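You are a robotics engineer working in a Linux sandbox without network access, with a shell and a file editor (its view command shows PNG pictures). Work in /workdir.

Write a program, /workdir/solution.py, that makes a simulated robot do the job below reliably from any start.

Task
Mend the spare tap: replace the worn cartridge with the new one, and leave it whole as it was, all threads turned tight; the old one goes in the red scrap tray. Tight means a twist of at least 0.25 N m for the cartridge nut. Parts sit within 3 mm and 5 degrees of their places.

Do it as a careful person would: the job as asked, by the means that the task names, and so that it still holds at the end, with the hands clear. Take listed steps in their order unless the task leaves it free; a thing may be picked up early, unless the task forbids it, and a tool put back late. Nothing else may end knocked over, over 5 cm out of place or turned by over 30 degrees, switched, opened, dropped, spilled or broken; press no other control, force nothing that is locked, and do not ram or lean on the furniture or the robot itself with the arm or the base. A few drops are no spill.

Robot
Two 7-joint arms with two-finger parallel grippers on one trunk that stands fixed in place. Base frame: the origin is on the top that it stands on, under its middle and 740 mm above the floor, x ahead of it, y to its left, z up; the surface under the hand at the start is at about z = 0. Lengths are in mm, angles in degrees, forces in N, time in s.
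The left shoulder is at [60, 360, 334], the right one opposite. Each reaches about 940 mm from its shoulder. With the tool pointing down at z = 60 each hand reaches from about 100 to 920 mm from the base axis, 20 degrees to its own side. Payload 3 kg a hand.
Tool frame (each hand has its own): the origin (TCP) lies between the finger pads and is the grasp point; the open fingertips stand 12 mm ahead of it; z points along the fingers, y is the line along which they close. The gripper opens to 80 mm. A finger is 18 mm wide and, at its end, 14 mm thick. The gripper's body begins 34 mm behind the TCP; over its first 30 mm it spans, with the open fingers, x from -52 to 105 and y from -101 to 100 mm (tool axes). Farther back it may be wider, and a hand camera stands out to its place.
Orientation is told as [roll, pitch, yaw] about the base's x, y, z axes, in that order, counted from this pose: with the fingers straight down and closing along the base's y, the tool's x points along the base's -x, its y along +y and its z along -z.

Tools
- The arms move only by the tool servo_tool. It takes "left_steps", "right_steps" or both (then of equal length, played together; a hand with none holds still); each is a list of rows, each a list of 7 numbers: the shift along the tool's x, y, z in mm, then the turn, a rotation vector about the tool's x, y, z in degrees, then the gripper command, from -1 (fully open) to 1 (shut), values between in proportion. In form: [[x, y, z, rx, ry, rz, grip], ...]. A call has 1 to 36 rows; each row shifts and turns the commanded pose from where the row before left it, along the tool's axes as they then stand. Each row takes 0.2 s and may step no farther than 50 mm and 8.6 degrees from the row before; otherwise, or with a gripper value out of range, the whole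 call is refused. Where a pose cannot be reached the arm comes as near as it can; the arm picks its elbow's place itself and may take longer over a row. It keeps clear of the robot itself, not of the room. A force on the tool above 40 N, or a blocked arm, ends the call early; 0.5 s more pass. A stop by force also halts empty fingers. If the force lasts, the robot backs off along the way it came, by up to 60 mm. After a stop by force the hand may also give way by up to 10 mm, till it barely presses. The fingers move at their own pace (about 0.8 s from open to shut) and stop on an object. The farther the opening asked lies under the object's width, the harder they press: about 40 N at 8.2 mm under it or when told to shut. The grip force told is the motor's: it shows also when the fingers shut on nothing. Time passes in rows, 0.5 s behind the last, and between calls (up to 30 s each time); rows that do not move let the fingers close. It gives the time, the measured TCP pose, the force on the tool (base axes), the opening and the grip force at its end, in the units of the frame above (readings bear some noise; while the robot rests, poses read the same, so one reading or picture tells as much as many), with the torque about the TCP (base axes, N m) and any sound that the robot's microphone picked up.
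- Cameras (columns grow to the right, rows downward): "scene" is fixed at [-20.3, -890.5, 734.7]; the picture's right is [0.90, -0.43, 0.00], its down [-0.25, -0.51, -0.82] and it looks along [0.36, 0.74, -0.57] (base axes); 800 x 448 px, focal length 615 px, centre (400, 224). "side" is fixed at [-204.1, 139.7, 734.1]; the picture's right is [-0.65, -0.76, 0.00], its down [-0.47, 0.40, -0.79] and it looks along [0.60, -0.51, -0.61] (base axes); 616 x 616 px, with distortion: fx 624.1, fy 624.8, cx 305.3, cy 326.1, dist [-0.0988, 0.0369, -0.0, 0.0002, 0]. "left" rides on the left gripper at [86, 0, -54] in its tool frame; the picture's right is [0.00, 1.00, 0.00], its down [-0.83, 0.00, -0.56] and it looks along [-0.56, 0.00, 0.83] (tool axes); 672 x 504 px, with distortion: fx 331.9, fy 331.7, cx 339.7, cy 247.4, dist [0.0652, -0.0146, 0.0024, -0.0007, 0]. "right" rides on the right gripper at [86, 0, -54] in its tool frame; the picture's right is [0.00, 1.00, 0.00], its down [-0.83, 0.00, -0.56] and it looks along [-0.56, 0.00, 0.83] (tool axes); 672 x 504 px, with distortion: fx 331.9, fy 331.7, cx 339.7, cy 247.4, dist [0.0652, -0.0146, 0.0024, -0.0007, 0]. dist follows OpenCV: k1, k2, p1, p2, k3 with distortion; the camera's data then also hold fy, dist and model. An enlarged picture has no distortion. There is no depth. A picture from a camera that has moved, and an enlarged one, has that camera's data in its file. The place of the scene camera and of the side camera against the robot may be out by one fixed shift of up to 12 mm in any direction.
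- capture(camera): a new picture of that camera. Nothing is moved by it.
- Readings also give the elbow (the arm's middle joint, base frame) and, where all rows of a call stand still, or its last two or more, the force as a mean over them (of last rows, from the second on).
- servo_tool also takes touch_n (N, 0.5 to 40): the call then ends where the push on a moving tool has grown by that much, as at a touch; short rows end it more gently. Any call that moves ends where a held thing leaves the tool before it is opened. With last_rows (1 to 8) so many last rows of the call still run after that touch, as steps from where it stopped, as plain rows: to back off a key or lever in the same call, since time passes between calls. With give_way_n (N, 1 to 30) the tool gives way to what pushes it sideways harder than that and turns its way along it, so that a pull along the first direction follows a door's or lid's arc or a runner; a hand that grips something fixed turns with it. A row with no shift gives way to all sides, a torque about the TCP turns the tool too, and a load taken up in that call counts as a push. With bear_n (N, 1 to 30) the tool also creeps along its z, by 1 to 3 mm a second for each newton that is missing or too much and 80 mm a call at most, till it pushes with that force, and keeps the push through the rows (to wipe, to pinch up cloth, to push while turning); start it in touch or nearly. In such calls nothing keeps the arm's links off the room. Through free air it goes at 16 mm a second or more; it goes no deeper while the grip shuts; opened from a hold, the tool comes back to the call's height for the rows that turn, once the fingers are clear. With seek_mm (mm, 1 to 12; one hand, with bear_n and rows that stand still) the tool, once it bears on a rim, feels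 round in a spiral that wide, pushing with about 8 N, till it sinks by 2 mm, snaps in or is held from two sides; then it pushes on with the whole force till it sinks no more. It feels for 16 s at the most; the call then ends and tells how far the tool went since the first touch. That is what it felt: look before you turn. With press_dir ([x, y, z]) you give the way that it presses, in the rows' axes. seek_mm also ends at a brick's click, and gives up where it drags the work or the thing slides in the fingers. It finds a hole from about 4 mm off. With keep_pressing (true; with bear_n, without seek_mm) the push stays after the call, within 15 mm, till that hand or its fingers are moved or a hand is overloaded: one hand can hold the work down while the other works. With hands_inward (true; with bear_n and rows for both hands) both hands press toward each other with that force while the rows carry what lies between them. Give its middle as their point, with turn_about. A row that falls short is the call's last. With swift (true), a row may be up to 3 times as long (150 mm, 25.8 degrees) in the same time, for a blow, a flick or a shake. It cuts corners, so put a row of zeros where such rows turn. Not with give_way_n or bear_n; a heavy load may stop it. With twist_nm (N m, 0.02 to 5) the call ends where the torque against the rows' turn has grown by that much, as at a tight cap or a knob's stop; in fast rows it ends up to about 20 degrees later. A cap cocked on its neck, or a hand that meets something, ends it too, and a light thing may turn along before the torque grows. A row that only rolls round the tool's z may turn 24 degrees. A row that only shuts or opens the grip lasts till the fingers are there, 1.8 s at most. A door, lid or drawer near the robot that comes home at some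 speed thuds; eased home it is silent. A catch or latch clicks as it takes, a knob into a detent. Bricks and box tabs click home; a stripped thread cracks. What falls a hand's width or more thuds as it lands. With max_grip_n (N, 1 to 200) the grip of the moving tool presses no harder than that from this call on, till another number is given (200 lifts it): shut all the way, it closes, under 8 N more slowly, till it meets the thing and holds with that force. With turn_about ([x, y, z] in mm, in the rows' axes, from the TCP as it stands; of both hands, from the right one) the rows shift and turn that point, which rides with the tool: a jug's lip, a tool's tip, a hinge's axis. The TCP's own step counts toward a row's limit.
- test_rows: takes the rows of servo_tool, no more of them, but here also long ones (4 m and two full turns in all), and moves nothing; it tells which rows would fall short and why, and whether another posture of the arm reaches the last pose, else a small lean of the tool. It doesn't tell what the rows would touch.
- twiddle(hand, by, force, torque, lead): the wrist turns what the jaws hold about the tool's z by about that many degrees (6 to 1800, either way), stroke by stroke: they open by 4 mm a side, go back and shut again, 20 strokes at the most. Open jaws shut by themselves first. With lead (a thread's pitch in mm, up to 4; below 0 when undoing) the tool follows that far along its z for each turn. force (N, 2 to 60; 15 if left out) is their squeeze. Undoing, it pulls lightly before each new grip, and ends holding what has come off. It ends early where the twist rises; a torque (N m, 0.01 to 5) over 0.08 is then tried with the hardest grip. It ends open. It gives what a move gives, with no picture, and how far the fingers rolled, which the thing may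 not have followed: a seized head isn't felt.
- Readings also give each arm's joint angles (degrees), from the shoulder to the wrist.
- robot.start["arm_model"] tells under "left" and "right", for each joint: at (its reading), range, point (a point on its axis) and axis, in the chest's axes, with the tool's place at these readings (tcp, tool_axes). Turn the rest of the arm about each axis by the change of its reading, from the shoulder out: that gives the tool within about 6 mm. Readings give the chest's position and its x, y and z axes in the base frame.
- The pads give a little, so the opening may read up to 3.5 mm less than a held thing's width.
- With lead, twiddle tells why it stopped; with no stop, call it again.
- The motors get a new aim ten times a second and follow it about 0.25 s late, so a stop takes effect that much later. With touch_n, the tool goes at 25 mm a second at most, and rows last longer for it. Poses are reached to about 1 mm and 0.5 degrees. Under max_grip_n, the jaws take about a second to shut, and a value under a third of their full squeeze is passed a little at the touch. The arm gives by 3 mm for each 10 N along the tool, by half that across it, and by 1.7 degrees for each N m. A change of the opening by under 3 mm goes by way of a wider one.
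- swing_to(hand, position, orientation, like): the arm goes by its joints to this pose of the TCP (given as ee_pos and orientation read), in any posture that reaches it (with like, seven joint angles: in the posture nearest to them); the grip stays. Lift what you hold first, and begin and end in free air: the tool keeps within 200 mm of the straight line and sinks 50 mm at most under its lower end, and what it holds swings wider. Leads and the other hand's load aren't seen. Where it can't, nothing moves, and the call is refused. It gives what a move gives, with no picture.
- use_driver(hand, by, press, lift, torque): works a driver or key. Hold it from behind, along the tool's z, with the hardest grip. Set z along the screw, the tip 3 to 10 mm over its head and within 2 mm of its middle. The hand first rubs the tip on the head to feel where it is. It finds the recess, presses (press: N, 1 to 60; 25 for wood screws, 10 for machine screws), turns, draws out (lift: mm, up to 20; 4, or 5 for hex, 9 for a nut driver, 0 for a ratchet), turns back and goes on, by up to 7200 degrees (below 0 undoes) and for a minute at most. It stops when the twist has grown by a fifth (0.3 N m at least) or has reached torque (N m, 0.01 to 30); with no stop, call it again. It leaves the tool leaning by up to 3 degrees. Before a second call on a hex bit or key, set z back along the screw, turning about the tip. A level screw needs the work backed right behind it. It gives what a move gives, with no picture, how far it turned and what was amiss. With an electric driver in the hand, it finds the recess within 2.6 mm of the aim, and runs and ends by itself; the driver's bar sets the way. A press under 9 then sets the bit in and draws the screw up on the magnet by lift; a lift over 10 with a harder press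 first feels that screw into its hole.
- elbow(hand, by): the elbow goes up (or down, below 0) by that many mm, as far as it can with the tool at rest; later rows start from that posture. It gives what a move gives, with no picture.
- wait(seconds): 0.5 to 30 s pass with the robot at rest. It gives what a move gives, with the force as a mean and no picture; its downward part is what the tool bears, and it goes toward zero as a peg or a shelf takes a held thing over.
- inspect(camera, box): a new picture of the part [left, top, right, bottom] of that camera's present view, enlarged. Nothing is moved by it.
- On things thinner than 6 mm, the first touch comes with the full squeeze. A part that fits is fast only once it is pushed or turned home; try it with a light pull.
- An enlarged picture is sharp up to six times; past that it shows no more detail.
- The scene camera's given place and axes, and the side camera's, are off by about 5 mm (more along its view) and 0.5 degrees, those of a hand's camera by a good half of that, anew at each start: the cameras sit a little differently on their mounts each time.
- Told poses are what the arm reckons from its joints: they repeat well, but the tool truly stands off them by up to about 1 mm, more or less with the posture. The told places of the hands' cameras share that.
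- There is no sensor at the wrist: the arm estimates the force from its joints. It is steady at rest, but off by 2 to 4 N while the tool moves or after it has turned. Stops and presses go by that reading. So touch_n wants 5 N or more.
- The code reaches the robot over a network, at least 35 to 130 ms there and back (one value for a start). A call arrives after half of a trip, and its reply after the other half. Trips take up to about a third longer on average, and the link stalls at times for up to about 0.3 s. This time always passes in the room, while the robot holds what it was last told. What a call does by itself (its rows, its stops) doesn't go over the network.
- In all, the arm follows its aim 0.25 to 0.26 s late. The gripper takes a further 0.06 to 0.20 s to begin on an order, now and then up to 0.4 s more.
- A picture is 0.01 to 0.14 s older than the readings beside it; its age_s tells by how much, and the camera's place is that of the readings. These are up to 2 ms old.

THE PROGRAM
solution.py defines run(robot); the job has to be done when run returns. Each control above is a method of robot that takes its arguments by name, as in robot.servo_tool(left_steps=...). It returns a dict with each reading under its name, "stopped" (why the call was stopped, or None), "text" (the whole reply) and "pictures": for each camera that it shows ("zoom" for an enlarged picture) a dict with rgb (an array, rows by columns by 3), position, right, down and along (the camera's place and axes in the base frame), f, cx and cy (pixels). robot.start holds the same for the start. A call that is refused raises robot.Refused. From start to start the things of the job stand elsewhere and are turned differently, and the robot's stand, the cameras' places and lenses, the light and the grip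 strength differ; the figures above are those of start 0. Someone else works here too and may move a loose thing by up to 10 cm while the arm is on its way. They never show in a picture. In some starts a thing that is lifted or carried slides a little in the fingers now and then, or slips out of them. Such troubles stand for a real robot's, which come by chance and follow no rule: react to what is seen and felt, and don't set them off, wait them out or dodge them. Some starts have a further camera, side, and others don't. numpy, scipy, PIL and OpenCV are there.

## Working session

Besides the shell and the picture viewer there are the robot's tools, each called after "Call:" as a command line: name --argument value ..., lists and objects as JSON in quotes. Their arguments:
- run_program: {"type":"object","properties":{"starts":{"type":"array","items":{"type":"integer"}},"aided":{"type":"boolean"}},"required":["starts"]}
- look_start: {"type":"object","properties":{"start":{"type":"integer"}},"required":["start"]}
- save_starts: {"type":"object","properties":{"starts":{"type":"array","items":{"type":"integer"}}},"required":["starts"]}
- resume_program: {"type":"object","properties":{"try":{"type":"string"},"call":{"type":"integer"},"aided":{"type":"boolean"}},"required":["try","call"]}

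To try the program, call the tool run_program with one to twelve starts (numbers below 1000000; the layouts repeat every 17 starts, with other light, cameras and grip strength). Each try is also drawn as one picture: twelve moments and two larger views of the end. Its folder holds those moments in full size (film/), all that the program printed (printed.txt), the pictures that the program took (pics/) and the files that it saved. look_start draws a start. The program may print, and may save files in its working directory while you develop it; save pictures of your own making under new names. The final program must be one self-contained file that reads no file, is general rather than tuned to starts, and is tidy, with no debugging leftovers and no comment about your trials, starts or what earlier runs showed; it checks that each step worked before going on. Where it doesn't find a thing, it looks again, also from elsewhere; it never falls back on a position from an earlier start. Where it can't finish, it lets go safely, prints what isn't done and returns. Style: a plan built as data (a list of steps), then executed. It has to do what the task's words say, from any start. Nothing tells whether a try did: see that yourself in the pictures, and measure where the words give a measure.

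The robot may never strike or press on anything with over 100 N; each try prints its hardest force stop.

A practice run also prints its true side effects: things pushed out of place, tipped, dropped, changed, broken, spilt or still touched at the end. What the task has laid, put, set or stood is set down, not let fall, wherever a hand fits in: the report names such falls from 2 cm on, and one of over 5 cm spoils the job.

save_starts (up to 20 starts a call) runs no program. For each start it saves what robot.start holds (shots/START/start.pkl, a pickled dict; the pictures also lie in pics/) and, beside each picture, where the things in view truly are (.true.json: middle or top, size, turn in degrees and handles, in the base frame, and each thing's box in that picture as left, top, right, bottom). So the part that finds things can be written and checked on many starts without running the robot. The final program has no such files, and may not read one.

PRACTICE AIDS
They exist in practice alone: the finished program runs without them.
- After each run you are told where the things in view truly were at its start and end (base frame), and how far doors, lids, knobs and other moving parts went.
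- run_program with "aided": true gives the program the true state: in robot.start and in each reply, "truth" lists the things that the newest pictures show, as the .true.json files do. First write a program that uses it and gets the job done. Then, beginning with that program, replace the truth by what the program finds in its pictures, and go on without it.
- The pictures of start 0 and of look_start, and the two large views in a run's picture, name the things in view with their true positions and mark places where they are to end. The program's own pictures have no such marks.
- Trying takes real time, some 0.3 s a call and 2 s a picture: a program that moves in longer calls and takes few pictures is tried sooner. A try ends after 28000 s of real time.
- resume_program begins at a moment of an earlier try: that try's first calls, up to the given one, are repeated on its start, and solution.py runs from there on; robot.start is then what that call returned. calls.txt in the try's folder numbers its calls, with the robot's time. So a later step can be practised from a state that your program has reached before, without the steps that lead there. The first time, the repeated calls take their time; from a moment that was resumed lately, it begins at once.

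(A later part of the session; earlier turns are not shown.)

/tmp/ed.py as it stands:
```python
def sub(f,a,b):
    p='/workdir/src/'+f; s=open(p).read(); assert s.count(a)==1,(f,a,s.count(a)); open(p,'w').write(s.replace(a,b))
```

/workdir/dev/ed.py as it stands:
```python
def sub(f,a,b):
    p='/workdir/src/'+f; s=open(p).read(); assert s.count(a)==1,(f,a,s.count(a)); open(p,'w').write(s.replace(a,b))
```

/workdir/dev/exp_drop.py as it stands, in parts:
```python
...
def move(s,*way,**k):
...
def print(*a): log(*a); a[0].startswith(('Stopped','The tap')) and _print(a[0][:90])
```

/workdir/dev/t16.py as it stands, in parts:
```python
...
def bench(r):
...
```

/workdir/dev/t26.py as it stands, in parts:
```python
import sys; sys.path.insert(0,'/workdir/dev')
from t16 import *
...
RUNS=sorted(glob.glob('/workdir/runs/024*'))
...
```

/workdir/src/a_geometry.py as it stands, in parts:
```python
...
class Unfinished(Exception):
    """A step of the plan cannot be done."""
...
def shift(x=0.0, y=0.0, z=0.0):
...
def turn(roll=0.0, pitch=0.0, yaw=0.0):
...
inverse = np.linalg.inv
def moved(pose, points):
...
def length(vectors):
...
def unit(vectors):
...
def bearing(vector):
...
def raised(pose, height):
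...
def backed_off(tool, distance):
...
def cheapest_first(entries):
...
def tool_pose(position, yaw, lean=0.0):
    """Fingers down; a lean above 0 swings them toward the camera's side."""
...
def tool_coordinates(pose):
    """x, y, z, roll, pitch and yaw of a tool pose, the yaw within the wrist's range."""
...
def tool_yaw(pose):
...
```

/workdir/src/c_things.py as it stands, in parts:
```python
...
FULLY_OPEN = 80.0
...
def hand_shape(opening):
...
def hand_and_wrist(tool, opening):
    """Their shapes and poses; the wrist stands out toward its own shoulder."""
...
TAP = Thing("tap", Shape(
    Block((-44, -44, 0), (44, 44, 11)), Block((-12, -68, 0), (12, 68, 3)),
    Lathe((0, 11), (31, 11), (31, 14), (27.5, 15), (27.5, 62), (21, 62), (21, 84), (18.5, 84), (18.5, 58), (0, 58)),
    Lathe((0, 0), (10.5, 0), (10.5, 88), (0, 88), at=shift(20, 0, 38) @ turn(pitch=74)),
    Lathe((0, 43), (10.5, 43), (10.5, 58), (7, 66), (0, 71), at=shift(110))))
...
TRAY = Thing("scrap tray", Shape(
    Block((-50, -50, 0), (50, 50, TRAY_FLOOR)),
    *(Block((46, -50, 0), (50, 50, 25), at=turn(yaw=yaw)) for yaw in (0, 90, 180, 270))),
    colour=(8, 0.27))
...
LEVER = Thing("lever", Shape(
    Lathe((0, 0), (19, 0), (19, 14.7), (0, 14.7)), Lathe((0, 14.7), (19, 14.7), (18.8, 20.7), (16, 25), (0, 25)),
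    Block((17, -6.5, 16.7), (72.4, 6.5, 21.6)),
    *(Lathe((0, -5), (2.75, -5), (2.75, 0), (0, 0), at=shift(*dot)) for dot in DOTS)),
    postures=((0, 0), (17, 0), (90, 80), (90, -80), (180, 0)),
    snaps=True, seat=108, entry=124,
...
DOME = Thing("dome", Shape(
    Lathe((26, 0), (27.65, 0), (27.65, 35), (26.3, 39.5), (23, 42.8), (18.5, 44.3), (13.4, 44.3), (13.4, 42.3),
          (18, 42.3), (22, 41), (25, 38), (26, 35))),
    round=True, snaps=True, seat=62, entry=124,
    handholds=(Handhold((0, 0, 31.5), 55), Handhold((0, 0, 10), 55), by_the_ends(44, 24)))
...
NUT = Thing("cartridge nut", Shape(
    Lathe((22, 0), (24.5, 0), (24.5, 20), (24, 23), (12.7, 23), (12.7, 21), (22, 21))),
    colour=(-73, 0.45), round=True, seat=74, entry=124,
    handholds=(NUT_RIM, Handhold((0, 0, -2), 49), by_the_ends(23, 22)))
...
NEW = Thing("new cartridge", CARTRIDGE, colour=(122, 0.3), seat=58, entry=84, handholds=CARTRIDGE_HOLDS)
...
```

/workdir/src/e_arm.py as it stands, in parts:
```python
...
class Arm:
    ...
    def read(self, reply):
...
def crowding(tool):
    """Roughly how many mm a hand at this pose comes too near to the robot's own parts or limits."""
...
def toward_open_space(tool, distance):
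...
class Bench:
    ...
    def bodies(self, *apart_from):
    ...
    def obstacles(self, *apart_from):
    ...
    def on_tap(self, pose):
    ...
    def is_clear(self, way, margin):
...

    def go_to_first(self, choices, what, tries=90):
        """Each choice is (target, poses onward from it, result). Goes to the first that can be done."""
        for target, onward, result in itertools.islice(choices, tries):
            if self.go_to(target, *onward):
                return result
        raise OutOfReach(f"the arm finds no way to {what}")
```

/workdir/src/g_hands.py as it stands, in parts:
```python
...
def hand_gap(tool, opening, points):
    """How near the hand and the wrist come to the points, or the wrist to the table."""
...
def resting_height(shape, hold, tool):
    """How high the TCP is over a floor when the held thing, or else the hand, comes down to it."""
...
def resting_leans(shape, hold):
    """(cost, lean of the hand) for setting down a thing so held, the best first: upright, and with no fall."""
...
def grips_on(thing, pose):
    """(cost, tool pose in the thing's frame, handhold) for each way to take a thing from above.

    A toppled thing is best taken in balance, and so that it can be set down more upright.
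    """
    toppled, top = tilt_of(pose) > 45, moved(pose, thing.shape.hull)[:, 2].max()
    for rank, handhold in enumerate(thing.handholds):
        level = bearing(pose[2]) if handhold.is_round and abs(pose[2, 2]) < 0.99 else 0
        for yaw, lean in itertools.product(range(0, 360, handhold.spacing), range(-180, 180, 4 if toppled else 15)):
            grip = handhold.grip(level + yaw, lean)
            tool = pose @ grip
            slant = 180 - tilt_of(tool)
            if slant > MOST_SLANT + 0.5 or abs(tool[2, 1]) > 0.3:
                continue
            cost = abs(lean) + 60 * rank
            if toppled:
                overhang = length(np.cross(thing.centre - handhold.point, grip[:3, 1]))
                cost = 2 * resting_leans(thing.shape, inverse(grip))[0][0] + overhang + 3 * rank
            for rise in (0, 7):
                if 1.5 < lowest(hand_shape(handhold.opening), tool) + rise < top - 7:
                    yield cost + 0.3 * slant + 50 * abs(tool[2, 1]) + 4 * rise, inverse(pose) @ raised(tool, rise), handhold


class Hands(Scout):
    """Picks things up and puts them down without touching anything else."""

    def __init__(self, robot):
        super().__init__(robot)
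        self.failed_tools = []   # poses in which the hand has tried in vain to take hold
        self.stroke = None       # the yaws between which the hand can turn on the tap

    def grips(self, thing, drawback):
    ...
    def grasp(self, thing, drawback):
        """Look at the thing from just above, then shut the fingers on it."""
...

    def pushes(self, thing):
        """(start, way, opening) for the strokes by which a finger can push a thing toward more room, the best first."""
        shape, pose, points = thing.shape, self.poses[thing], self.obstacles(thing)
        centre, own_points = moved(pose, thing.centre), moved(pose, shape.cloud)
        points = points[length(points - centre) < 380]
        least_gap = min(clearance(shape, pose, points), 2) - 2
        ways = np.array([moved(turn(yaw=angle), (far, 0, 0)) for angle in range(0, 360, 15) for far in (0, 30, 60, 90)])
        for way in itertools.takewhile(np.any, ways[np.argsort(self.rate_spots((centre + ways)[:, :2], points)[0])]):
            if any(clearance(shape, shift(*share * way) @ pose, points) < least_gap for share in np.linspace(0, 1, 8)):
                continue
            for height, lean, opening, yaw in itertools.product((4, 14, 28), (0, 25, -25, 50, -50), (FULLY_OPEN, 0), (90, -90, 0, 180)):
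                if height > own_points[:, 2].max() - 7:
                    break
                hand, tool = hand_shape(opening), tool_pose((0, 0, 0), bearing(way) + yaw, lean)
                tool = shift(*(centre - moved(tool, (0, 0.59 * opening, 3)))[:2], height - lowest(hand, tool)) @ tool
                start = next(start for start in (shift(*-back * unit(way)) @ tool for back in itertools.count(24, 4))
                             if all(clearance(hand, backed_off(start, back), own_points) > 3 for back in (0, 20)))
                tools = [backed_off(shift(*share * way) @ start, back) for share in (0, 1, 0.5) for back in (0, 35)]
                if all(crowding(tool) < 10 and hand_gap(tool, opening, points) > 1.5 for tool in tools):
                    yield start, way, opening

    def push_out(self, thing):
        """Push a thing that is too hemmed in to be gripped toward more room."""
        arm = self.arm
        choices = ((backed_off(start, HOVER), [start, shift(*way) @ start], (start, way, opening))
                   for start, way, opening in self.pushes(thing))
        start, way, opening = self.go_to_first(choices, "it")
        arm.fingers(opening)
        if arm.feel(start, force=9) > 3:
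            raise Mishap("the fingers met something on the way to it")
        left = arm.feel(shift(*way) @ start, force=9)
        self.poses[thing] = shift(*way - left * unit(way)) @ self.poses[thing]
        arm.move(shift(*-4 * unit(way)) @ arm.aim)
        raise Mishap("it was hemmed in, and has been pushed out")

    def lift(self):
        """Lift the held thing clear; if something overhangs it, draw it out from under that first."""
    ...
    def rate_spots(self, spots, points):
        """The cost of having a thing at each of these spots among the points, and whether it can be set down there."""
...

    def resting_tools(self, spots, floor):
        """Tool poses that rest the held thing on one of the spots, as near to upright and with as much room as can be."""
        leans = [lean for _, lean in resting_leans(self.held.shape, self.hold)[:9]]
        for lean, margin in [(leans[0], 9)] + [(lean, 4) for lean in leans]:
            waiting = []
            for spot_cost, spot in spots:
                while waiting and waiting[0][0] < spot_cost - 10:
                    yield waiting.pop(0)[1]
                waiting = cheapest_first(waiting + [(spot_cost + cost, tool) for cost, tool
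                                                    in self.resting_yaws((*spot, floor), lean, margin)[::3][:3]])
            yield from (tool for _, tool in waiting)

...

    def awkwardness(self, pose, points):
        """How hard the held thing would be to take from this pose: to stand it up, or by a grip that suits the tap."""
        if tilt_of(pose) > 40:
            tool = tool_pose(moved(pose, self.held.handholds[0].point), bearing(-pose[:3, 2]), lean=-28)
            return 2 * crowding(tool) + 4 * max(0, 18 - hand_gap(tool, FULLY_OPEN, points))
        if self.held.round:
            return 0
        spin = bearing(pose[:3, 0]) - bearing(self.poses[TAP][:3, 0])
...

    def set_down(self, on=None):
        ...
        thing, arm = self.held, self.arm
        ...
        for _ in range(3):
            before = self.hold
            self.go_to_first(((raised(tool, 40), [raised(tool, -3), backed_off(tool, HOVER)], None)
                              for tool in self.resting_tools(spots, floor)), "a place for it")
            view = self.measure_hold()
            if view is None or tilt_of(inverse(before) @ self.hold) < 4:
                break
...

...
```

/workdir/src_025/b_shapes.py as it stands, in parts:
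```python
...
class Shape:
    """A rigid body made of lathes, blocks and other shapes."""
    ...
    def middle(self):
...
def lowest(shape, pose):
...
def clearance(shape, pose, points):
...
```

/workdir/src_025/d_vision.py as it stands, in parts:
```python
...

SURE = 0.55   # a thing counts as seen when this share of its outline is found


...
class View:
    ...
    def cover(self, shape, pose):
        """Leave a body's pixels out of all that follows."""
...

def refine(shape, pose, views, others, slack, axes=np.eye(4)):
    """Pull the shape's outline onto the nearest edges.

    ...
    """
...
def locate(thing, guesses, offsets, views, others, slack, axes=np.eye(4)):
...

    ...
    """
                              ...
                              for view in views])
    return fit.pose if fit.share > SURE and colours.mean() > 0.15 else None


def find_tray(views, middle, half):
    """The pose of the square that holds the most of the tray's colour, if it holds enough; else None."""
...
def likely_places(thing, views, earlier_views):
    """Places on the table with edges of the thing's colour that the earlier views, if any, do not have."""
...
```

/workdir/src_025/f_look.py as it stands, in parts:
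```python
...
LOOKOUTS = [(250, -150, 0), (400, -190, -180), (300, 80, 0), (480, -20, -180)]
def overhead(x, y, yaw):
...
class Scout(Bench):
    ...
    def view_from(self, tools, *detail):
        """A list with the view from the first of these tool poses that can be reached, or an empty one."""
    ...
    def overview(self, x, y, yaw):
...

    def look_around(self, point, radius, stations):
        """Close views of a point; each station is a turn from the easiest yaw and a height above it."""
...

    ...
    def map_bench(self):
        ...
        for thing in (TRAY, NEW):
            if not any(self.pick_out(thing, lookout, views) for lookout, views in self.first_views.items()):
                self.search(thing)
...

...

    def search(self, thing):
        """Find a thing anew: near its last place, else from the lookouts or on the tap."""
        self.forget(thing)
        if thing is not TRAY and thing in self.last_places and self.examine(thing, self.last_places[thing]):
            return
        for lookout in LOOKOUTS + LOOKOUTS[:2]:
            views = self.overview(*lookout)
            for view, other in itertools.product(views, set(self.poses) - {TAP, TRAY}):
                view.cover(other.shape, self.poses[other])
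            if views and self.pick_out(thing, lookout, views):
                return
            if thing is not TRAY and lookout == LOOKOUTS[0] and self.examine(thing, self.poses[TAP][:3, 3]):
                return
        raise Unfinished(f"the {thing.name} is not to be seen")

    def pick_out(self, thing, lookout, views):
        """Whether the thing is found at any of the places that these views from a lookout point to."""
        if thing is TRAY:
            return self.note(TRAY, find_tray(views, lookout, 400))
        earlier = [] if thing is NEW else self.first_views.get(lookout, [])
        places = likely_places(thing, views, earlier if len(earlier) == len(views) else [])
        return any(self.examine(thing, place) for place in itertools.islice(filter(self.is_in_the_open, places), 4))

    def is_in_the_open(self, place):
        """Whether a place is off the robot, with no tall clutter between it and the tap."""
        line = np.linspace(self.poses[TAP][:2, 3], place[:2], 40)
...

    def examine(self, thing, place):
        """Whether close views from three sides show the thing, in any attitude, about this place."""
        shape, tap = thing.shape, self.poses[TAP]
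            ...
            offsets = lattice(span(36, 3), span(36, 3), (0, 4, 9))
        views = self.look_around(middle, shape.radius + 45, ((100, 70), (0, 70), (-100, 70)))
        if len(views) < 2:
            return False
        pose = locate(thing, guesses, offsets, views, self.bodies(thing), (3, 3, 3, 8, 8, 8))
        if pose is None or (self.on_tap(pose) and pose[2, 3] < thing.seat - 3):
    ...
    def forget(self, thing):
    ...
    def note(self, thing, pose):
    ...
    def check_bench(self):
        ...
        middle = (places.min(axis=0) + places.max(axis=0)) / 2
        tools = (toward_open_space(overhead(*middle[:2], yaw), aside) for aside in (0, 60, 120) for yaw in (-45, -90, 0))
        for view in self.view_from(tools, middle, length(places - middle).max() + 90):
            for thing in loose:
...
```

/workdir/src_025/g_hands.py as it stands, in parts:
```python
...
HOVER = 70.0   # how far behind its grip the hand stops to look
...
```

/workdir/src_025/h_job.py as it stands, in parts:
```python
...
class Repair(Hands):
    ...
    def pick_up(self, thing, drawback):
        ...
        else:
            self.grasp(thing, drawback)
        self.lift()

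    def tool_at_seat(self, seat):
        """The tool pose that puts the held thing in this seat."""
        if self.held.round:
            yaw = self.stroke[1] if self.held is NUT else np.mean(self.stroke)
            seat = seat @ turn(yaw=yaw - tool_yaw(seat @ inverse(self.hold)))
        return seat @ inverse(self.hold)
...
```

```bash
cd /workdir; cat > dev/t29.py <<'E'
import sys; sys.path.insert(0,'/workdir/dev')
from t26 import *
np.set_printoptions(precision=0)
h,p=bench(RUNS[0]); tap=h.poses[TAP][:3,3]
for t,xy,yaw in ((LEVER,(95,-48),200),(LEVER,(80,52),160),(NUT,(82,30),0)):
    if t is NUT: h.poses.pop(LEVER); h.poses.pop(DOME)
    P=h.poses[t]=shift(*tap[:2]+xy)@turn(yaw=yaw); pts=h.obstacles(t); R=[]
    for c,g,hh in grips_on(t,P):
        T=P@g; H=backed_off(T,HOVER)
        gap=min(hand_gap(backed_off(T,b),hh.opening,pts) for b in (0,20,45))
        own=min(clearance(hand_shape(o),g,t.shape.cloud) for o in (hh.opening,hh.width+5))
        if own>1: R.append((-gap,T,H,hh))
    print(t.name,xy,len(R),tap)
    for gap,T,H,hh in cheapest_first(R)[:6]:
        print('  gap %.1f'%-gap,tool_coordinates(T),t.handholds.index(hh),'crowd %d'%crowding(T),h.is_clear([raised(H,45),H],3),[round(clearance(Shape(pc),T,pts)) for pc,_ in hand_shape(hh.opening).pieces])
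E
python3 dev/t29.py
```

```text
lever (95, -48) 121 [ 235. -199.    0.]
  gap -8.8 [ 330. -247.   23.    0.  -15.   20.] 0 crowd 0 True [30, 30, 12, -9, -7, -2, 25, 14]
  gap -8.8 [ 330. -247.   23.    0.   15. -160.] 0 crowd 0 True [12, -9, 30, 30, -7, 3, 18, 14]
  gap -9.8 [ 330. -247.   23.    0.  -15. -205.] 0 crowd 0 True [8, -8, 30, 30, -10, -2, 25, 30]
  gap -10.3 [ 330. -247.   23.    0.   30.  -10.] 0 crowd 0 True [30, 30, 8, -10, -10, 4, 4, 30]
  gap -10.6 [ 330. -247.   23.   -0.   45. -115.] 0 crowd 0 True [12, 11, 30, 30, -11, 27, 28, 30]
  gap -10.7 [ 330. -247.   23.    0.   15. -175.] 0 crowd 0 True [10, -9, 30, 30, -11, -5, 30, 8]
lever (80, 52) 121 [ 235. -199.    0.]
  gap -7.5 [ 315. -147.   23.    0.   45. -245.] 0 crowd 0 False [4, 18, 0, 9, -8, -7, 30, 13]
  gap -8.9 [ 315. -147.   23.   -0.  -15.   -5.] 0 crowd 0 True [12, -9, 0, 5, -6, 1, 6, 12]
  gap -10.0 [ 315. -147.   23.    0.   15. -185.] 0 crowd 0 True [0, 5, 12, -9, -6, -10, 22, 12]
  gap -10.2 [ 315. -147.   23.    0.   -0. -200.] 0 crowd 0 True [7, 11, 12, -8, -10, 4, 9, 30]
  gap -10.2 [ 315. -147.   23.   -0.   -0.  -20.] 0 crowd 0 True [12, -8, 7, 11, -10, -7, 24, 30]
  gap -12.4 [ 315. -147.   23.    0.   -0.   -5.] 0 crowd 0 True [11, -9, 1, 8, -12, -4, 6, 30]
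cartridge nut (82, 30) 240 [ 235. -199.    0.]
  gap 0.5 [ 317. -169.   26.    0.   30. -285.] 0 crowd 100 True [6, 5, 1, 6, 6, 9, 16, 30]
  gap 0.1 [ 317. -169.   26.    0.   30.   60.] 0 crowd 120 True [4, 0, 1, 4, 1, 9, 16, 30]
  gap -2.7 [ 317. -169.   26.   -0.   45.   60.] 0 crowd 120 True [6, 4, 1, 1, 2, -3, 21, 30]
  gap -3.0 [ 317. -169.   26.    0.   15. -285.] 0 crowd 100 True [8, 5, 1, 9, -3, 23, 17, 30]
  gap -3.0 [ 317. -169.   26.    0.  -15. -105.] 0 crowd 0 True [1, 9, 8, 5, -3, 1, 5, 30]
  gap -3.2 [ 317. -169.   26.    0.   30. -270.] 0 crowd 40 True [-3, 4, 0, 7, -1, 9, 14, 30]
```

```bash
cd /workdir; python3 - <<'E'
exec(open('/workdir/dev/ed.py').read())
sub('g_hands.py','''            for rise in (0, 7):
                if 1.5 < lowest(hand_shape(handhold.opening), tool) + rise < top - 7:
                    yield cost + 0.3 * slant + 50 * abs(tool[2, 1]) + 4 * rise, inverse(pose) @ raised(tool, rise), handhold
''','''            cost += 0.3 * slant + 50 * abs(tool[2, 1])
            for extra, rise, roll in ((0, 0, 0), (30, 7, 0), (150, 10, 12), (150, 10, -12)):
                eased = raised(tool, rise) @ turn(roll=roll)
                if 1.5 < lowest(hand_shape(handhold.opening), eased) < top - 7 - 0.7 * abs(roll):
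                    yield cost + extra, inverse(pose) @ eased, handhold
''')
E
export OMP_NUM_THREADS=1 OPENBLAS_NUM_THREADS=1; python3 dev/t29.py | grep -A2 "^[a-z]"; (timeout 560 python3 dev/t27.py 16 0 > /tmp/a.txt 2>&1 &); timeout 560 python3 dev/t27.py 16 1; sleep 5; cat /tmp/a.txt
```

```text
lever (95, -48) 121 [ 235. -199.    0.]
  gap -8.8 [ 330. -247.   23.    0.  -15.   20.] 0 crowd 0 True [30, 30, 12, -9, -7, -2, 25, 14]
  gap -8.8 [ 330. -247.   23.    0.   15. -160.] 0 crowd 0 True [12, -9, 30, 30, -7, 3, 18, 14]
--
lever (80, 52) 121 [ 235. -199.    0.]
  gap -7.5 [ 315. -147.   23.    0.   45. -245.] 0 crowd 0 False [4, 18, 0, 9, -8, -7, 30, 13]
  gap -8.9 [ 315. -147.   23.   -0.  -15.   -5.] 0 crowd 0 True [12, -9, 0, 5, -6, 1, 6, 12]
--
cartridge nut (82, 30) 240 [ 235. -199.    0.]
  gap 0.5 [ 317. -169.   26.    0.   30. -285.] 0 crowd 100 True [6, 5, 1, 6, 6, 9, 16, 30]
  gap 0.1 [ 317. -169.   26.    0.   30.   60.] 0 crowd 120 True [4, 0, 1, 4, 1, 9, 16, 30]
lever (180, 0) 000-0-00-0010000 153s [[-83, -25], [56, -49], [97, 7]]
dome (0, 0) 0-00000=00000-00 126s [[86, -48], [-26, -101], [86, -42]]
cartridge nut (0, 0) 0000--00000-00-= 121s [[74, -28], [82, 30], [19, -98], [78, 19], [-81, 8]]
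Still running in the background as job /tmp/bash_jobs.1000/99e79092882f (pid 7311).
```

```bash
cd /workdir; kill -- -$(cat /tmp/bash_jobs.1000/99e79092882f/pid) 2>/dev/null; pkill -f t27.py; python3 - <<'E'
exec(open('/workdir/dev/ed.py').read())
sub('g_hands.py','''            cost += 0.3 * slant + 50 * abs(tool[2, 1])
            for extra, rise, roll in ((0, 0, 0), (30, 7, 0), (150, 10, 12), (150, 10, -12)):
                eased = raised(tool, rise) @ turn(roll=roll)
                if 1.5 < lowest(hand_shape(handhold.opening), eased) < top - 7 - 0.7 * abs(roll):
                    yield cost + extra, inverse(pose) @ eased, handhold
''','''            for rise in (0, 7):
                if 1.5 < lowest(hand_shape(handhold.opening), tool) + rise < top - 7:
                    yield cost + 0.3 * slant + 50 * abs(tool[2, 1]) + 4 * rise, inverse(pose) @ raised(tool, rise), handhold
''')
s=open('/workdir/src/g_hands.py').read()
a=s.index('    def pushes(self, thing):'); b=s.index('    def push_out(self')
s=s[:a]+'''    def pushes(self, thing):
        """(start, way, opening) for the strokes that push a thing, or its far end, toward more room; the best first."""
        shape, pose, points, ranked = thing.shape, self.poses[thing], self.obstacles(thing), []
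        points = points[length(points - pose[:3, 3]) < 400]
        far_end = 0.2 * thing.centre + 0.8 * max(shape.hull, key=lambda point: length(point - thing.centre))
        ways = np.array([moved(turn(yaw=angle), (far, 0, 0)) for angle in range(0, 360, 15) for far in (0, 30, 60, 90)])
        for weight, target in zip((1, 0.5), moved(pose, [thing.centre, far_end])):
            costs = self.rate_spots((target + ways)[:, :2], points)[0]
            ranked += [(weight * (cost - costs[0]), target, way) for cost, way in zip(costs, ways) if cost < costs[0] - 2]
        least_gap = min(clearance(shape, pose, points), 2) - 2
        for _, target, way in cheapest_first(ranked):
            if all(clearance(shape, shift(*share * way) @ pose, points) > least_gap for share in np.linspace(0, 1, 8)):
                for start, opening in fingers_behind(moved(pose, shape.cloud), target, way):
                    tools = (backed_off(shift(*share * way) @ start, back) for share in (0, 1, 0.5) for back in (0, 35))
                    if all(crowding(tool) < 10 and hand_gap(tool, opening, points) > 1.5 for tool in tools):
                        yield start, way, opening

'''+s[b:]
s=s.replace('''class Hands(Scout):''','''def fingers_behind(points, target, way):
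    """(tool pose, opening) with a fingertip just behind a body's points, to push the target among them along the way."""
    heights = [height for height in (4, 14, 28) if height < points[:, 2].max() - 7]
    for height, lean, opening, yaw in itertools.product(heights, (0, 25, -25, 50, -50), (FULLY_OPEN, 0), (90, -90, 0, 180)):
        hand, tool = hand_shape(opening), tool_pose((0, 0, 0), bearing(way) + yaw, lean)
        tip = moved(tool, (0, 0.59 * opening, 3))
        tool = shift(*(target - tip - 12 * unit(way))[:2], height - lowest(hand, tool)) @ tool
        while min(clearance(hand, tool, points), clearance(hand, backed_off(tool, 20), points)) < 3:
            tool = shift(*-4 * unit(way)) @ tool
        yield tool, opening


class Hands(Scout):''')
open('/workdir/src/g_hands.py','w').write(s)
E
export OMP_NUM_THREADS=1 OPENBLAS_NUM_THREADS=1; (timeout 560 python3 dev/t27.py 16 0 > /tmp/a.txt 2>&1 &); timeout 560 python3 dev/t27.py 16 1; sleep 3; cat /tmp/a.txt
```

```text
lever (180, 0) 000-0-00200=0000 334s [[-83, -25], [56, -49], [-87, 68]]
lever (0, 0) 20000=1-021x-00- 422s [[52, 64], [14, -78], [101, 63], [73, -7], [19, -69]]
```

```bash
cd /workdir; pkill -f t27.py; python3 - <<'E'
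exec(open('/workdir/dev/ed.py').read())
s=open('/workdir/src/g_hands.py').read()
a=s.index('    def resting_tools(self'); b=s.index('    def awkwardness(self')
s=s[:a]+'''    def resting_tools(self, spots, floor, lean, margin):
        """Tool poses with this lean that rest the held thing on one of the spots, the best first."""
        waiting = []
        for spot_cost, spot in spots:
            while waiting and waiting[0][0] < spot_cost - 10:
                yield waiting.pop(0)[1]
            yaws = self.resting_yaws((*spot, floor), lean, margin)
            waiting = cheapest_first(waiting + [(spot_cost + cost, tool) for cost, tool in yaws[::3][:3]])
        yield from (tool for _, tool in waiting)

    def resting_yaws(self, spot, lean, margin):
        """(cost, tool pose) for the yaws at which there is room to rest the held thing on this spot, the best first."""
        thing, now, ranked = self.held, tool_yaw(self.arm.aim), []
        points = self.obstacles(*([TRAY] if spot[2] else []))
        points = points[length(points - spot) < 380]
        foot = thing.shape.middle * (0, 0, 1)
        for yaw in now + np.arange(0, 360, 10):
            tool = tool_pose((0, 0, 0), yaw, lean)
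            tool = shift(*spot) @ shift(*-moved(tool @ self.hold, foot)[:2], resting_height(thing.shape, self.hold, tool)) @ tool
            riders = [(thing.shape, tool @ self.hold), *hand_and_wrist(tool, self.handhold.opening)]
            if (crowding(tool) < 10 and lowest(*riders[-1]) > 10
                    and all(clearance(shape, raised(pose, rise), points) > margin for rise in (0, 35) for shape, pose in riders)):
                gap = min(25, *(clearance(shape, pose, points) for shape, pose in riders))
                leaning_back = max(0, tool[0, 2])
                cost = 0.1 * abs(tool_yaw(tool) - now) + 50 * leaning_back + self.awkwardness(tool @ self.hold, points)
                ranked.append((cost - gap, tool))
        return cheapest_first(ranked)

'''+s[b:]
open('/workdir/src/g_hands.py','w').write(s)
sub('g_hands.py','''            before = self.hold
            self.go_to_first(((raised(tool, 40), [raised(tool, -3), backed_off(tool, HOVER)], None)
                              for tool in self.resting_tools(spots, floor)), "a place for it")
''','''            before, leans = self.hold, [lean for _, lean in resting_leans(thing.shape, self.hold)]
            tools = (tool for lean, margin in [(leans[0], 9)] + [(lean, 4) for lean in leans[::2]]
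                     for tool in itertools.islice(self.resting_tools(spots, floor, lean, margin), 40))
            self.go_to_first(((raised(tool, 40), [raised(tool, -3), backed_off(tool, HOVER)], None) for tool in tools),
                             "a place for it")
''')
sub('e_arm.py','tries=90','tries=300')
sub('f_look.py','''        views = self.look_around(middle, shape.radius + 45, ((100, 70), (0, 70), (-100, 70)))
        if len(views) < 2:
            return False
''','''        detail, is_handy = (middle, shape.radius + 45), length(place[:2] - tap[:2, 3]) < 230
        views = self.look_around(*detail, ((100, 70), (0, 70), (-100, 70))) if is_handy else []
        for side in ((-90, 0), (45, 80), (45, -80))[len(views):]:
            views += self.look_down(middle[:2] + side, *detail)
        if len(views) < 2:
            return False
''')
sub('f_look.py','"""Whether close views from three sides show','"""Whether views from three sides show')
sub('f_look.py','''    def look_around(self''','''    def look_down(self, place, *detail):
        tools = (toward_open_space(overhead(*place, yaw), aside) for aside in (0, 60, 120, 200) for yaw in (-45, -90, 0))
        return self.view_from(tools, *detail)

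    def look_around(self''')
sub('f_look.py','''        tools = (toward_open_space(overhead(*middle[:2], yaw), aside) for aside in (0, 60, 120) for yaw in (-45, -90, 0))
        for view in self.view_from(tools, middle, length(places - middle).max() + 90):''','''        for view in self.look_down(middle[:2], middle, length(places - middle).max() + 90):''')
sub('h_job.py','''        else:
            self.grasp(thing, drawback)
        self.lift()''','''        else:
            try:
                self.grasp(thing, drawback)
            except OutOfReach:
                if self.on_tap(pose):
                    raise
                self.push_out(thing)
        self.lift()''')
E
grep -h "locate" runs/02[045]*/log.txt | awk '{t=$NF; sub("s","",t); if (t+0>2) print}' | grep OK | awk '{for(i=1;i<=NF;i++) if($i=="share") print $(i+1)}' | sort | uniq -c | tr '\n' ';'; sed -n '/def push_out/,/def lift/p' src/g_hands.py
```

```text
      1 0.55;      1 0.56;      2 0.57;      4 0.58;      3 0.59;      5 0.60;      2 0.61;      1 0.62;      3 0.64;      2 0.65;      2 0.66;      2 0.67;      1 0.68;      1 0.69;      1 0.72;      3 0.74;      3 0.75;      3 0.76;      1 0.78;      1 0.79;      4 0.80;      8 0.81;     10 0.82;      5 0.83;     13 0.84;      9 0.85;     18 0.86;     14 0.87;      8 0.88;     10 0.89;     22 0.90;     18 0.91;      7 0.92;      2 0.93;      1 0.95;      1 0.97;    def push_out(self, thing):
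        """Push a thing that is too hemmed in to be gripped toward more room."""
        arm = self.arm
        choices = ((backed_off(start, HOVER), [start, shift(*way) @ start], (start, way, opening))
                   for start, way, opening in self.pushes(thing))
        start, way, opening = self.go_to_first(choices, "it")
        arm.fingers(opening)
        if arm.feel(start, force=9) > 3:
            raise Mishap("the fingers met something on the way to it")
        left = arm.feel(shift(*way) @ start, force=9)
        self.poses[thing] = shift(*way - left * unit(way)) @ self.poses[thing]
        arm.move(shift(*-4 * unit(way)) @ arm.aim)
        raise Mishap("it was hemmed in, and has been pushed out")

    def lift(self):
```

```bash
cd /workdir; for f in runs/02[045]*/log.txt; do grep -v "^      [.?]" $f | awk -v f=$(dirname $f) '/picture/{p=$0} /locate.* OK/{t=$NF; sub("s","",t); for(i=1;i<=NF;i++) if($i=="share") s=$(i+1); if (p ~ /examine/ && s<0.77) {sub(/.*examine/,"",p); print substr(f,6), $0, p}}'; done | cut -c1-170 | sed 's/  */ /g' | awk '!seen[$1 $3 int($6/20)]++'
```

```text
020_start19 locate dome OK [345.2, -318.4, -1.2] yaw 0.0 tilt 0.4 share 0.74 ev 248 6.0s dome [([345.0, -320.0, 22.0], -110.0, 0)]
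024_start26 locate lever OK [323.4, -330.7, -0.3] yaw 179.8 tilt 0.4 share 0.75 ev 323 10.4s lever [([295.0, -331.0, 13.0], 90.0, 0)]
024_start29 locate new cartridge OK [234.8, -20.9, 0.6] yaw 118.7 tilt 0.2 share 0.62 ev 193 9.8s new cartridge [([249.0, 32.0, 33.0], 33.0, 0)]
024_start30 locate lever OK [276.9, -339.6, 0.2] yaw -50.1 tilt 1.0 share 0.72 ev 273 9.0s lever [([293.0, -361.0, 13.0], -140.0, 0)]
024_start34 locate new cartridge OK [341.8, -269.7, 0.4] yaw 5.3 tilt 0.6 share 0.74 ev 320 10.0s new cartridge [([341.0, -270.0, 33.0], -85.0, 0)]
024_start37 locate dome OK [285.0, -249.4, 54.3] yaw 0.2 tilt 0.2 share 0.58 ev 87 2.5s dome [([243.0, -221.0, -718.0], 163.0, 180)]
024_start37 locate dome OK [621.2, -219.8, 27.1] yaw -179.9 tilt 87.2 share 0.57 ev 93 5.7s dome [([243.0, -221.0, -718.0], 163.0, 180)]
024_start37 locate dome OK [621.4, -223.6, 26.7] yaw 179.9 tilt 87.3 share 0.60 ev 124 5.3s dome [([243.0, -221.0, -718.0], 163.0, 180)]
024_start47 locate lever OK [276.6, -341.1, 0.6] yaw -50.1 tilt 0.3 share 0.74 ev 296 9.4s lever [([293.0, -362.0, 13.0], -140.0, 0)]
025_start10 locate lever OK [330.8, -233.8, 19.1] yaw 176.2 tilt 90.4 share 0.75 ev 335 11.0s lever [([305.0, -220.0, 15.0], -4.0, 90)]
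025_start13 locate lever OK [253.1, -273.3, 10.3] yaw -167.1 tilt 0.9 share 0.64 ev 178 10.4s lever [([226.0, -279.0, 24.0], -78.0, 164)]
025_start16 locate dome OK [433.3, -380.8, 23.7] yaw -163.6 tilt 87.3 share 0.66 ev 122 3.6s dome [([380.0, -450.0, 22.0], -151.0, 180)]
025_start16 locate dome OK [166.1, 220.9, 21.3] yaw 84.7 tilt 50.9 share 0.61 ev 64 3.9s dome [([380.0, -450.0, 22.0], -151.0, 180)]
025_start16 locate dome OK [438.1, -367.3, 49.5] yaw 180.0 tilt 110.3 share 0.66 ev 126 3.8s dome [([380.0, -450.0, 22.0], -151.0, 180)]
025_start16 locate dome OK [418.4, -249.8, 36.8] yaw -179.7 tilt 105.6 share 0.55 ev 95 5.8s dome [([380.0, -450.0, 22.0], -151.0, 180)]
```

```bash
cd /workdir; python3 - <<'E'
exec(open('/workdir/dev/ed.py').read())
sub('g_hands.py','''        arm.move(shift(*-4 * unit(way)) @ arm.aim)
''','''        eased = shift(*-4 * unit(way)) @ arm.aim
        arm.move(eased, backed_off(eased, HOVER), step=20)
''')
sub('d_vision.py','''SURE = 0.55   # a thing counts as seen when this share of its outline is found
''','''# A thing counts as seen when this share of its outline is found: where it is expected, and anywhere else.
SURE, VERY_SURE = 0.55, 0.68
''')
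sub('d_vision.py','slack, axes=np.eye(4)):\n    """The thing\'s pose','slack, axes=np.eye(4), sure=SURE):\n    """The thing\'s pose')
sub('d_vision.py','fit.share > SURE and','fit.share > sure and')
s=open('/workdir/src/f_look.py').read()
a=s.index('    def search(self, thing):'); b=s.index('    def is_in_the_open')
s=s[:a]+'''    def search(self, thing):
        """Find a thing anew: near its last place, else from the lookouts or on the tap."""
        self.forget(thing)
        for sure in (VERY_SURE, SURE):
            if thing is not TRAY and thing in self.last_places and self.examine(thing, self.last_places[thing], sure):
                return
            for lookout in LOOKOUTS:
                views = self.overview(*lookout)
                for view, other in itertools.product(views, set(self.poses) - {TAP, TRAY}):
                    view.cover(other.shape, self.poses[other])
                if views and self.pick_out(thing, lookout, views, sure):
                    return
                if thing is not TRAY and lookout == LOOKOUTS[0] and self.examine(thing, self.poses[TAP][:3, 3], sure):
                    return
        raise Unfinished(f"the {thing.name} is not to be seen")

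    def pick_out(self, thing, lookout, views, sure):
        """Whether the thing is found at any of the places that these views from a lookout point to."""
        if thing is TRAY:
            return self.note(TRAY, find_tray(views, lookout, 400))
        earlier = [] if thing is NEW else self.first_views.get(lookout, [])
        places = likely_places(thing, views, earlier if len(earlier) == len(views) else [])
        return any(self.examine(thing, place, sure) for place in itertools.islice(filter(self.is_in_the_open, places), 4))

'''+s[b:]
open('/workdir/src/f_look.py','w').write(s)
sub('f_look.py','self.pick_out(thing, lookout, views) for lookout','self.pick_out(thing, lookout, views, SURE) for lookout')
sub('f_look.py','def examine(self, thing, place):','def examine(self, thing, place, sure):')
sub('f_look.py','self.bodies(thing), (3, 3, 3, 8, 8, 8))','self.bodies(thing), (3, 3, 3, 8, 8, 8), sure=sure)')
E
dev/build.sh dev/exp_drop.py
```

```text
1756 solution.py
```

Call:
run_program --starts '[1,12,16,13,10,5]' --aided true

```text
start 1: the program ran to its end; ended at 765 s after 522 calls; force stops 0; side effects: none; picture: runs/027_start1/film.png
truly, at the start (base frame, mm): new cartridge middle [255.0, -49.0, 33.0], turned -4.0 degrees; tap dome middle [235.0, -200.0, 84.0], turned -90.0 degrees; spare tap lever middle [263.0, -200.0, 121.0], turned -90.0 degrees; red scrap tray top [354.0, -112.0, 4.0], turned 164.0 degrees; leaflet middle [557.0, -234.0, 133.0], turned -91.0 degrees; pink baby bottle middle [390.0, -551.0, 53.0], turned -105.0 degrees; blue baby bottle middle [300.0, -551.0, 53.0], turned -80.0 degrees; yellow baby bottle middle [210.0, -551.0, 53.0], turned -70.0 degrees; scrap tray middle [354.0, -112.0, 13.0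], turned -16.0 degrees; leaflet middle [574.0, -786.0, 133.0], turned -90.0 degrees; bottle nipple middle [235.0, -651.0, 19.0], turned -90.0 degrees
truly, at the end (base frame, mm): new cartridge middle [234.0, -200.0, 91.0], turned -89.0 degrees; tap dome middle [235.0, -200.0, 84.0], turned 69.0 degrees; spare tap lever middle [263.0, -200.0, 121.0], turned -90.0 degrees; worn cartridge middle [354.0, -112.0, 37.0], turned -90.0 degrees; red scrap tray top [354.0, -112.0, 4.0], turned 164.0 degrees; leaflet middle [557.0, -234.0, 133.0], turned -91.0 degrees; scrap tray middle [354.0, -112.0, 13.0], turned -16.0 degrees
The tap is mended.

start 12: the program ran to its end; ended at 1643 s after 2235 calls; force stops 0; side effects: none; picture: runs/027_start12/film.png
truly, at the start (base frame, mm): new cartridge middle [236.0, -22.0, 33.0], turned 32.0 degrees; tap dome middle [285.0, -150.0, 84.0], turned -90.0 degrees; spare tap lever middle [313.0, -150.0, 121.0], turned -90.0 degrees; red scrap tray top [340.0, -9.0, 4.0], turned 93.0 degrees; pink baby bottle middle [440.0, -501.0, 53.0], turned -105.0 degrees; blue baby bottle middle [350.0, -501.0, 53.0], turned -80.0 degrees; yellow baby bottle middle [260.0, -501.0, 53.0], turned -70.0 degrees; leaflet middle [624.0, -736.0, 133.0], turned -90.0 degrees; bottle nipple middle [285.0, -601.0, 19.0], turned -90.0 degrees; teal baby t-shirt middle [489.0, 198.0, 25.0], its own corners (two of the hem, then the upper outer ends) [[540.0, 258.0, 6.0], [534.0, 233.0, 5.0], [573.0, 180.0, 9.0], [473.0, 236.0, 10.0]], the middle of its top edge [441.0, 192.0, 9.0], 29% lying open; leaflet middle [548.0, -171.0, 133.0], turned -83.0 degrees; bottle holder middle [400.0, -736.0, 18.0], turned -90.0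 degrees; bottle nipple middle [285.0, -676.0, 19.0], turned -90.0 degrees; scrap tray middle [340.0, -9.0, 13.0], turned -87.0 degrees; laundry tray middle [405.0, 195.0, 18.0], turned -90.0 degrees; orange baby t-shirt middle [314.0, 209.0, 23.0], its own corners (two of the hem, then the upper outer ends) [[318.0, 194.0, 9.0], [325.0, 212.0, 5.0], [257.0, 269.0, 5.0], [395.0, 214.0, 5.0]], the middle of its top edge [303.0, 109.0, 6.0], 29% lying open
truly, at the end (base frame, mm): new cartridge middle [284.0, -150.0, 91.0], turned -91.0 degrees; tap dome middle [285.0, -150.0, 84.0], turned -167.0 degrees; spare tap lever middle [313.0, -150.0, 121.0], turned -90.0 degrees; worn cartridge middle [339.0, -8.0, 37.0], turned -90.0 degrees; red scrap tray top [340.0, -9.0, 4.0], turned 93.0 degrees; leaflet middle [548.0, -171.0, 133.0], turned -83.0 degrees; scrap tray middle [340.0, -9.0, 13.0], turned -87.0 degrees; orange baby t-shirt middle [314.0, 209.0, 23.0], its own corners (two of the hem, then the upper outer ends) [[318.0, 194.0, 9.0], [325.0, 212.0, 5.0], [257.0, 269.0, 5.0], [395.0, 214.0, 5.0]], the middle of its top edge [303.0, 109.0, 6.0], 29% lying open; laundry tray middle [405.0, 195.0, 18.0], turned -90.0 degrees; teal baby t-shirt middle [489.0, 198.0, 25.0], its own corners (two of the hem, then the upper outer ends) [[540.0, 258.0, 6.0], [534.0, 233.0, 5.0], [573.0, 180.0, 9.0], [473.0, 236.0, 10.0]], the middle of its top edge [441.0, 192.0, 9.0], 29% lying open
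The tap is mended.

start 16: the program ran to its end; ended at 1419 s after 888 calls; force stops 0; side effects: tp worn was dropped, not set down; picture: runs/027_start16/film.png
truly, at the start (base frame, mm): new cartridge middle [86.0, -229.0, 33.0], turned 58.0 degrees; tap dome middle [185.0, -250.0, 84.0], turned -90.0 degrees; spare tap lever middle [213.0, -250.0, 121.0], turned -90.0 degrees; red scrap tray top [284.0, -107.0, 4.0], turned 99.0 degrees; pink baby bottle middle [340.0, -601.0, 53.0], turned -105.0 degrees; leaflet middle [504.0, -265.0, 133.0], turned -90.0 degrees; blue baby bottle middle [250.0, -601.0, 53.0], turned -80.0 degrees; teal baby t-shirt middle [389.0, 98.0, 25.0], its own corners (two of the hem, then the upper outer ends) [[440.0, 158.0, 6.0], [434.0, 133.0, 5.0], [473.0, 80.0, 9.0], [373.0, 136.0, 10.0]], the middle of its top edge [341.0, 92.0, 9.0], 29% lying open
truly, at the end (base frame, mm): new cartridge middle [184.0, -250.0, 91.0], turned -90.0 degrees; tap dome middle [185.0, -250.0, 84.0], turned -103.0 degrees; spare tap lever middle [213.0, -250.0, 121.0], turned -90.0 degrees; worn cartridge middle [338.0, -70.0, 27.0], turned -26.0 degrees; red scrap tray top [336.0, -90.0, 4.0], turned 96.0 degrees; leaflet middle [504.0, -265.0, 133.0], turned -90.0 degrees; scrap tray middle [336.0, -90.0, 13.0], turned -84.0 degrees; teal baby t-shirt middle [389.0, 98.0, 25.0], its own corners (two of the hem, then the upper outer ends) [[440.0, 158.0, 6.0], [434.0, 133.0, 5.0], [473.0, 80.0, 9.0], [373.0, 136.0, 10.0]], the middle of its top edge [341.0, 92.0, 9.0], 29% lying open; laundry tray middle [305.0, 95.0, 18.0], turned -90.0 degrees; orange baby t-shirt middle [215.0, 108.0, 23.0], its own corners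 (two of the hem, then the upper outer ends) [[218.0, 94.0, 9.0], [225.0, 112.0, 5.0], [157.0, 169.0, 5.0], [295.0, 114.0, 5.0]], the middle of its top edge [203.0, 9.0, 6.0], 29% lying open
The tap is mended.

start 13: the program ran to its end; ended at 1455 s after 1367 calls; force stops 0; side effects: none; picture: runs/027_start13/film.png
truly, at the start (base frame, mm): new cartridge middle [131.0, -156.0, 33.0], turned -28.0 degrees; tap dome middle [185.0, -250.0, 84.0], turned -90.0 degrees; spare tap lever middle [213.0, -250.0, 121.0], turned -90.0 degrees; red scrap tray top [244.0, -107.0, 4.0], turned 75.0 degrees; pink baby bottle middle [340.0, -601.0, 53.0], turned -105.0 degrees; blue baby bottle middle [250.0, -601.0, 53.0], turned -80.0 degrees; leaflet middle [454.0, -254.0, 133.0], turned -88.0 degrees; teal baby t-shirt middle [389.0, 98.0, 25.0], its own corners (two of the hem, then the upper outer ends) [[440.0, 158.0, 6.0], [434.0, 133.0, 5.0], [473.0, 80.0, 9.0], [373.0, 136.0, 10.0]], the middle of its top edge [341.0, 92.0, 9.0], 29% lying open; leaflet middle [524.0, -836.0, 133.0], turned -90.0 degrees; laundry tray middle [305.0, 95.0, 18.0], turned -90.0 degrees
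truly, at the end (base frame, mm): new cartridge middle [131.0, -156.0, 33.0], turned -28.0 degrees; cartridge nut middle [185.0, -250.0, 85.0], turned -90.0 degrees; tap dome middle [185.0, -250.0, 84.0], turned -90.0 degrees; spare tap lever middle [196.0, -330.0, 15.0], turned 15.0 degrees; worn cartridge middle [183.0, -250.0, 91.0], turned -90.0 degrees; red scrap tray top [244.0, -107.0, 4.0], turned 75.0 degrees; leaflet middle [454.0, -254.0, 133.0], turned -88.0 degrees
Stopped: the lever could not be put in its place. Not done: pull the lever off; pull the d

start 10: the program ran to its end; ended at 1003 s after 615 calls; force stops 0; side effects: none; picture: runs/027_start10/film.png
truly, at the start (base frame, mm): new cartridge middle [186.0, -153.0, 33.0], turned -166.0 degrees; tap dome middle [285.0, -300.0, 84.0], turned -90.0 degrees; spare tap lever middle [313.0, -300.0, 121.0], turned -90.0 degrees; red scrap tray top [350.0, -161.0, 4.0], turned 117.0 degrees; leaflet middle [599.0, -323.0, 133.0], turned -96.0 degrees; pink baby bottle middle [440.0, -651.0, 53.0], turned -105.0 degrees; blue baby bottle middle [350.0, -651.0, 53.0], turned -80.0 degrees; teal baby t-shirt middle [489.0, 48.0, 25.0], its own corners (two of the hem, then the upper outer ends) [[540.0, 108.0, 6.0], [534.0, 83.0, 5.0], [573.0, 30.0, 9.0], [473.0, 86.0, 10.0]], the middle of its top edge [441.0, 42.0, 9.0], 29% lying open; yellow baby bottle middle [260.0, -651.0, 53.0], turned -70.0 degrees; laundry tray middle [405.0, 45.0, 18.0], turned -90.0 degrees
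truly, at the end (base frame, mm): new cartridge middle [284.0, -300.0, 91.0], turned -90.0 degrees; tap dome middle [285.0, -300.0, 84.0], turned 150.0 degrees; spare tap lever middle [313.0, -300.0, 121.0], turned -90.0 degrees; worn cartridge middle [320.0, -145.0, 37.0], turned 77.0 degrees; red scrap tray top [317.0, -142.0, 4.0], turned 122.0 degrees; scrap tray middle [317.0, -142.0, 13.0], turned -58.0 degrees; leaflet middle [599.0, -323.0, 133.0], turned -96.0 degrees; orange baby t-shirt middle [314.0, 60.0, 23.0], its own corners (two of the hem, then the upper outer ends) [[318.0, 45.0, 9.0], [325.0, 63.0, 5.0], [258.0, 120.0, 5.0], [395.0, 65.0, 5.0]], the middle of its top edge [302.0, -40.0, 6.0], 28% lying open; laundry tray middle [405.0, 46.0, 18.0], turned -90.0 degrees; teal baby t-shirt middle [489.0, 49.0, 25.0], its own corners (two of the hem, then the upper outer ends) [[540.0, 109.0, 6.0], [534.0, 84.0, 5.0], [573.0, 30.0, 9.0], [473.0, 87.0, 10.0]], the middle of its top edge [441.0, 43.0, 9.0], 29% lying open
The tap is mended.

start 5: the program ran to its end; ended at 1501 s after 751 calls; force stops 0; side effects: none; picture: runs/027_start5/film.png
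truly, at the start (base frame, mm): new cartridge middle [161.0, -209.0, 33.0], turned 78.0 degrees; tap dome middle [285.0, -200.0, 84.0], turned -90.0 degrees; spare tap lever middle [313.0, -200.0, 121.0], turned -90.0 degrees; red scrap tray top [277.0, -62.0, 4.0], turned 52.0 degrees; blue baby bottle middle [350.0, -551.0, 53.0], turned -80.0 degrees; yellow baby bottle middle [260.0, -551.0, 53.0], turned -70.0 degrees; pink baby bottle middle [440.0, -551.0, 53.0], turned -105.0 degrees; leaflet middle [609.0, -220.0, 133.0], turned -91.0 degrees; bottle nipple middle [285.0, -651.0, 19.0], turned -90.0 degrees; teal baby t-shirt middle [489.0, 148.0, 25.0], its own corners (two of the hem, then the upper outer ends) [[540.0, 208.0, 6.0], [534.0, 183.0, 5.0], [573.0, 130.0, 9.0], [473.0, 186.0, 10.0]], the middle of its top edge [441.0, 142.0, 9.0], 29% lying open; bottle nipple middle [285.0, -726.0, 19.0], turned -90.0 degrees; scrap tray middle [277.0, -62.0, 13.0], turned -128.0 degrees; laundry tray middle [405.0, 145.0, 18.0], turned -90.0 degrees
truly, at the end (base frame, mm): new cartridge middle [161.0, -209.0, 33.0], turned 78.0 degrees; tap dome middle [285.0, -200.0, 84.0], turned -90.0 degrees; spare tap lever middle [511.0, 1.0, 13.0], turned 97.0 degrees; red scrap tray top [277.0, -62.0, 4.0], turned 52.0 degrees; scrap tray middle [277.0, -62.0, 13.0], turned -128.0 degrees; orange baby t-shirt middle [315.0, 161.0, 23.0], its own corners (two of the hem, then the upper outer ends) [[319.0, 146.0, 9.0], [325.0, 164.0, 5.0], [257.0, 220.0, 5.0], [395.0, 167.0, 5.0]], the middle of its top edge [304.0, 61.0, 6.0], 28% lying open; leaflet middle [609.0, -220.0, 133.0], turned -91.0 degrees; laundry tray middle [406.0, 149.0, 18.0], turned -89.0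 degrees; teal baby t-shirt middle [490.0, 152.0, 25.0], its own corners (two of the hem, then the upper outer ends) [[540.0, 212.0, 6.0], [534.0, 188.0, 5.0], [575.0, 133.0, 9.0], [473.0, 190.0, 9.0]], the middle of its top edge [442.0, 146.0, 9.0], 29% lying open
Stopped: the lever could not be put in its place. Not done: pull the lever off; pull the d
```

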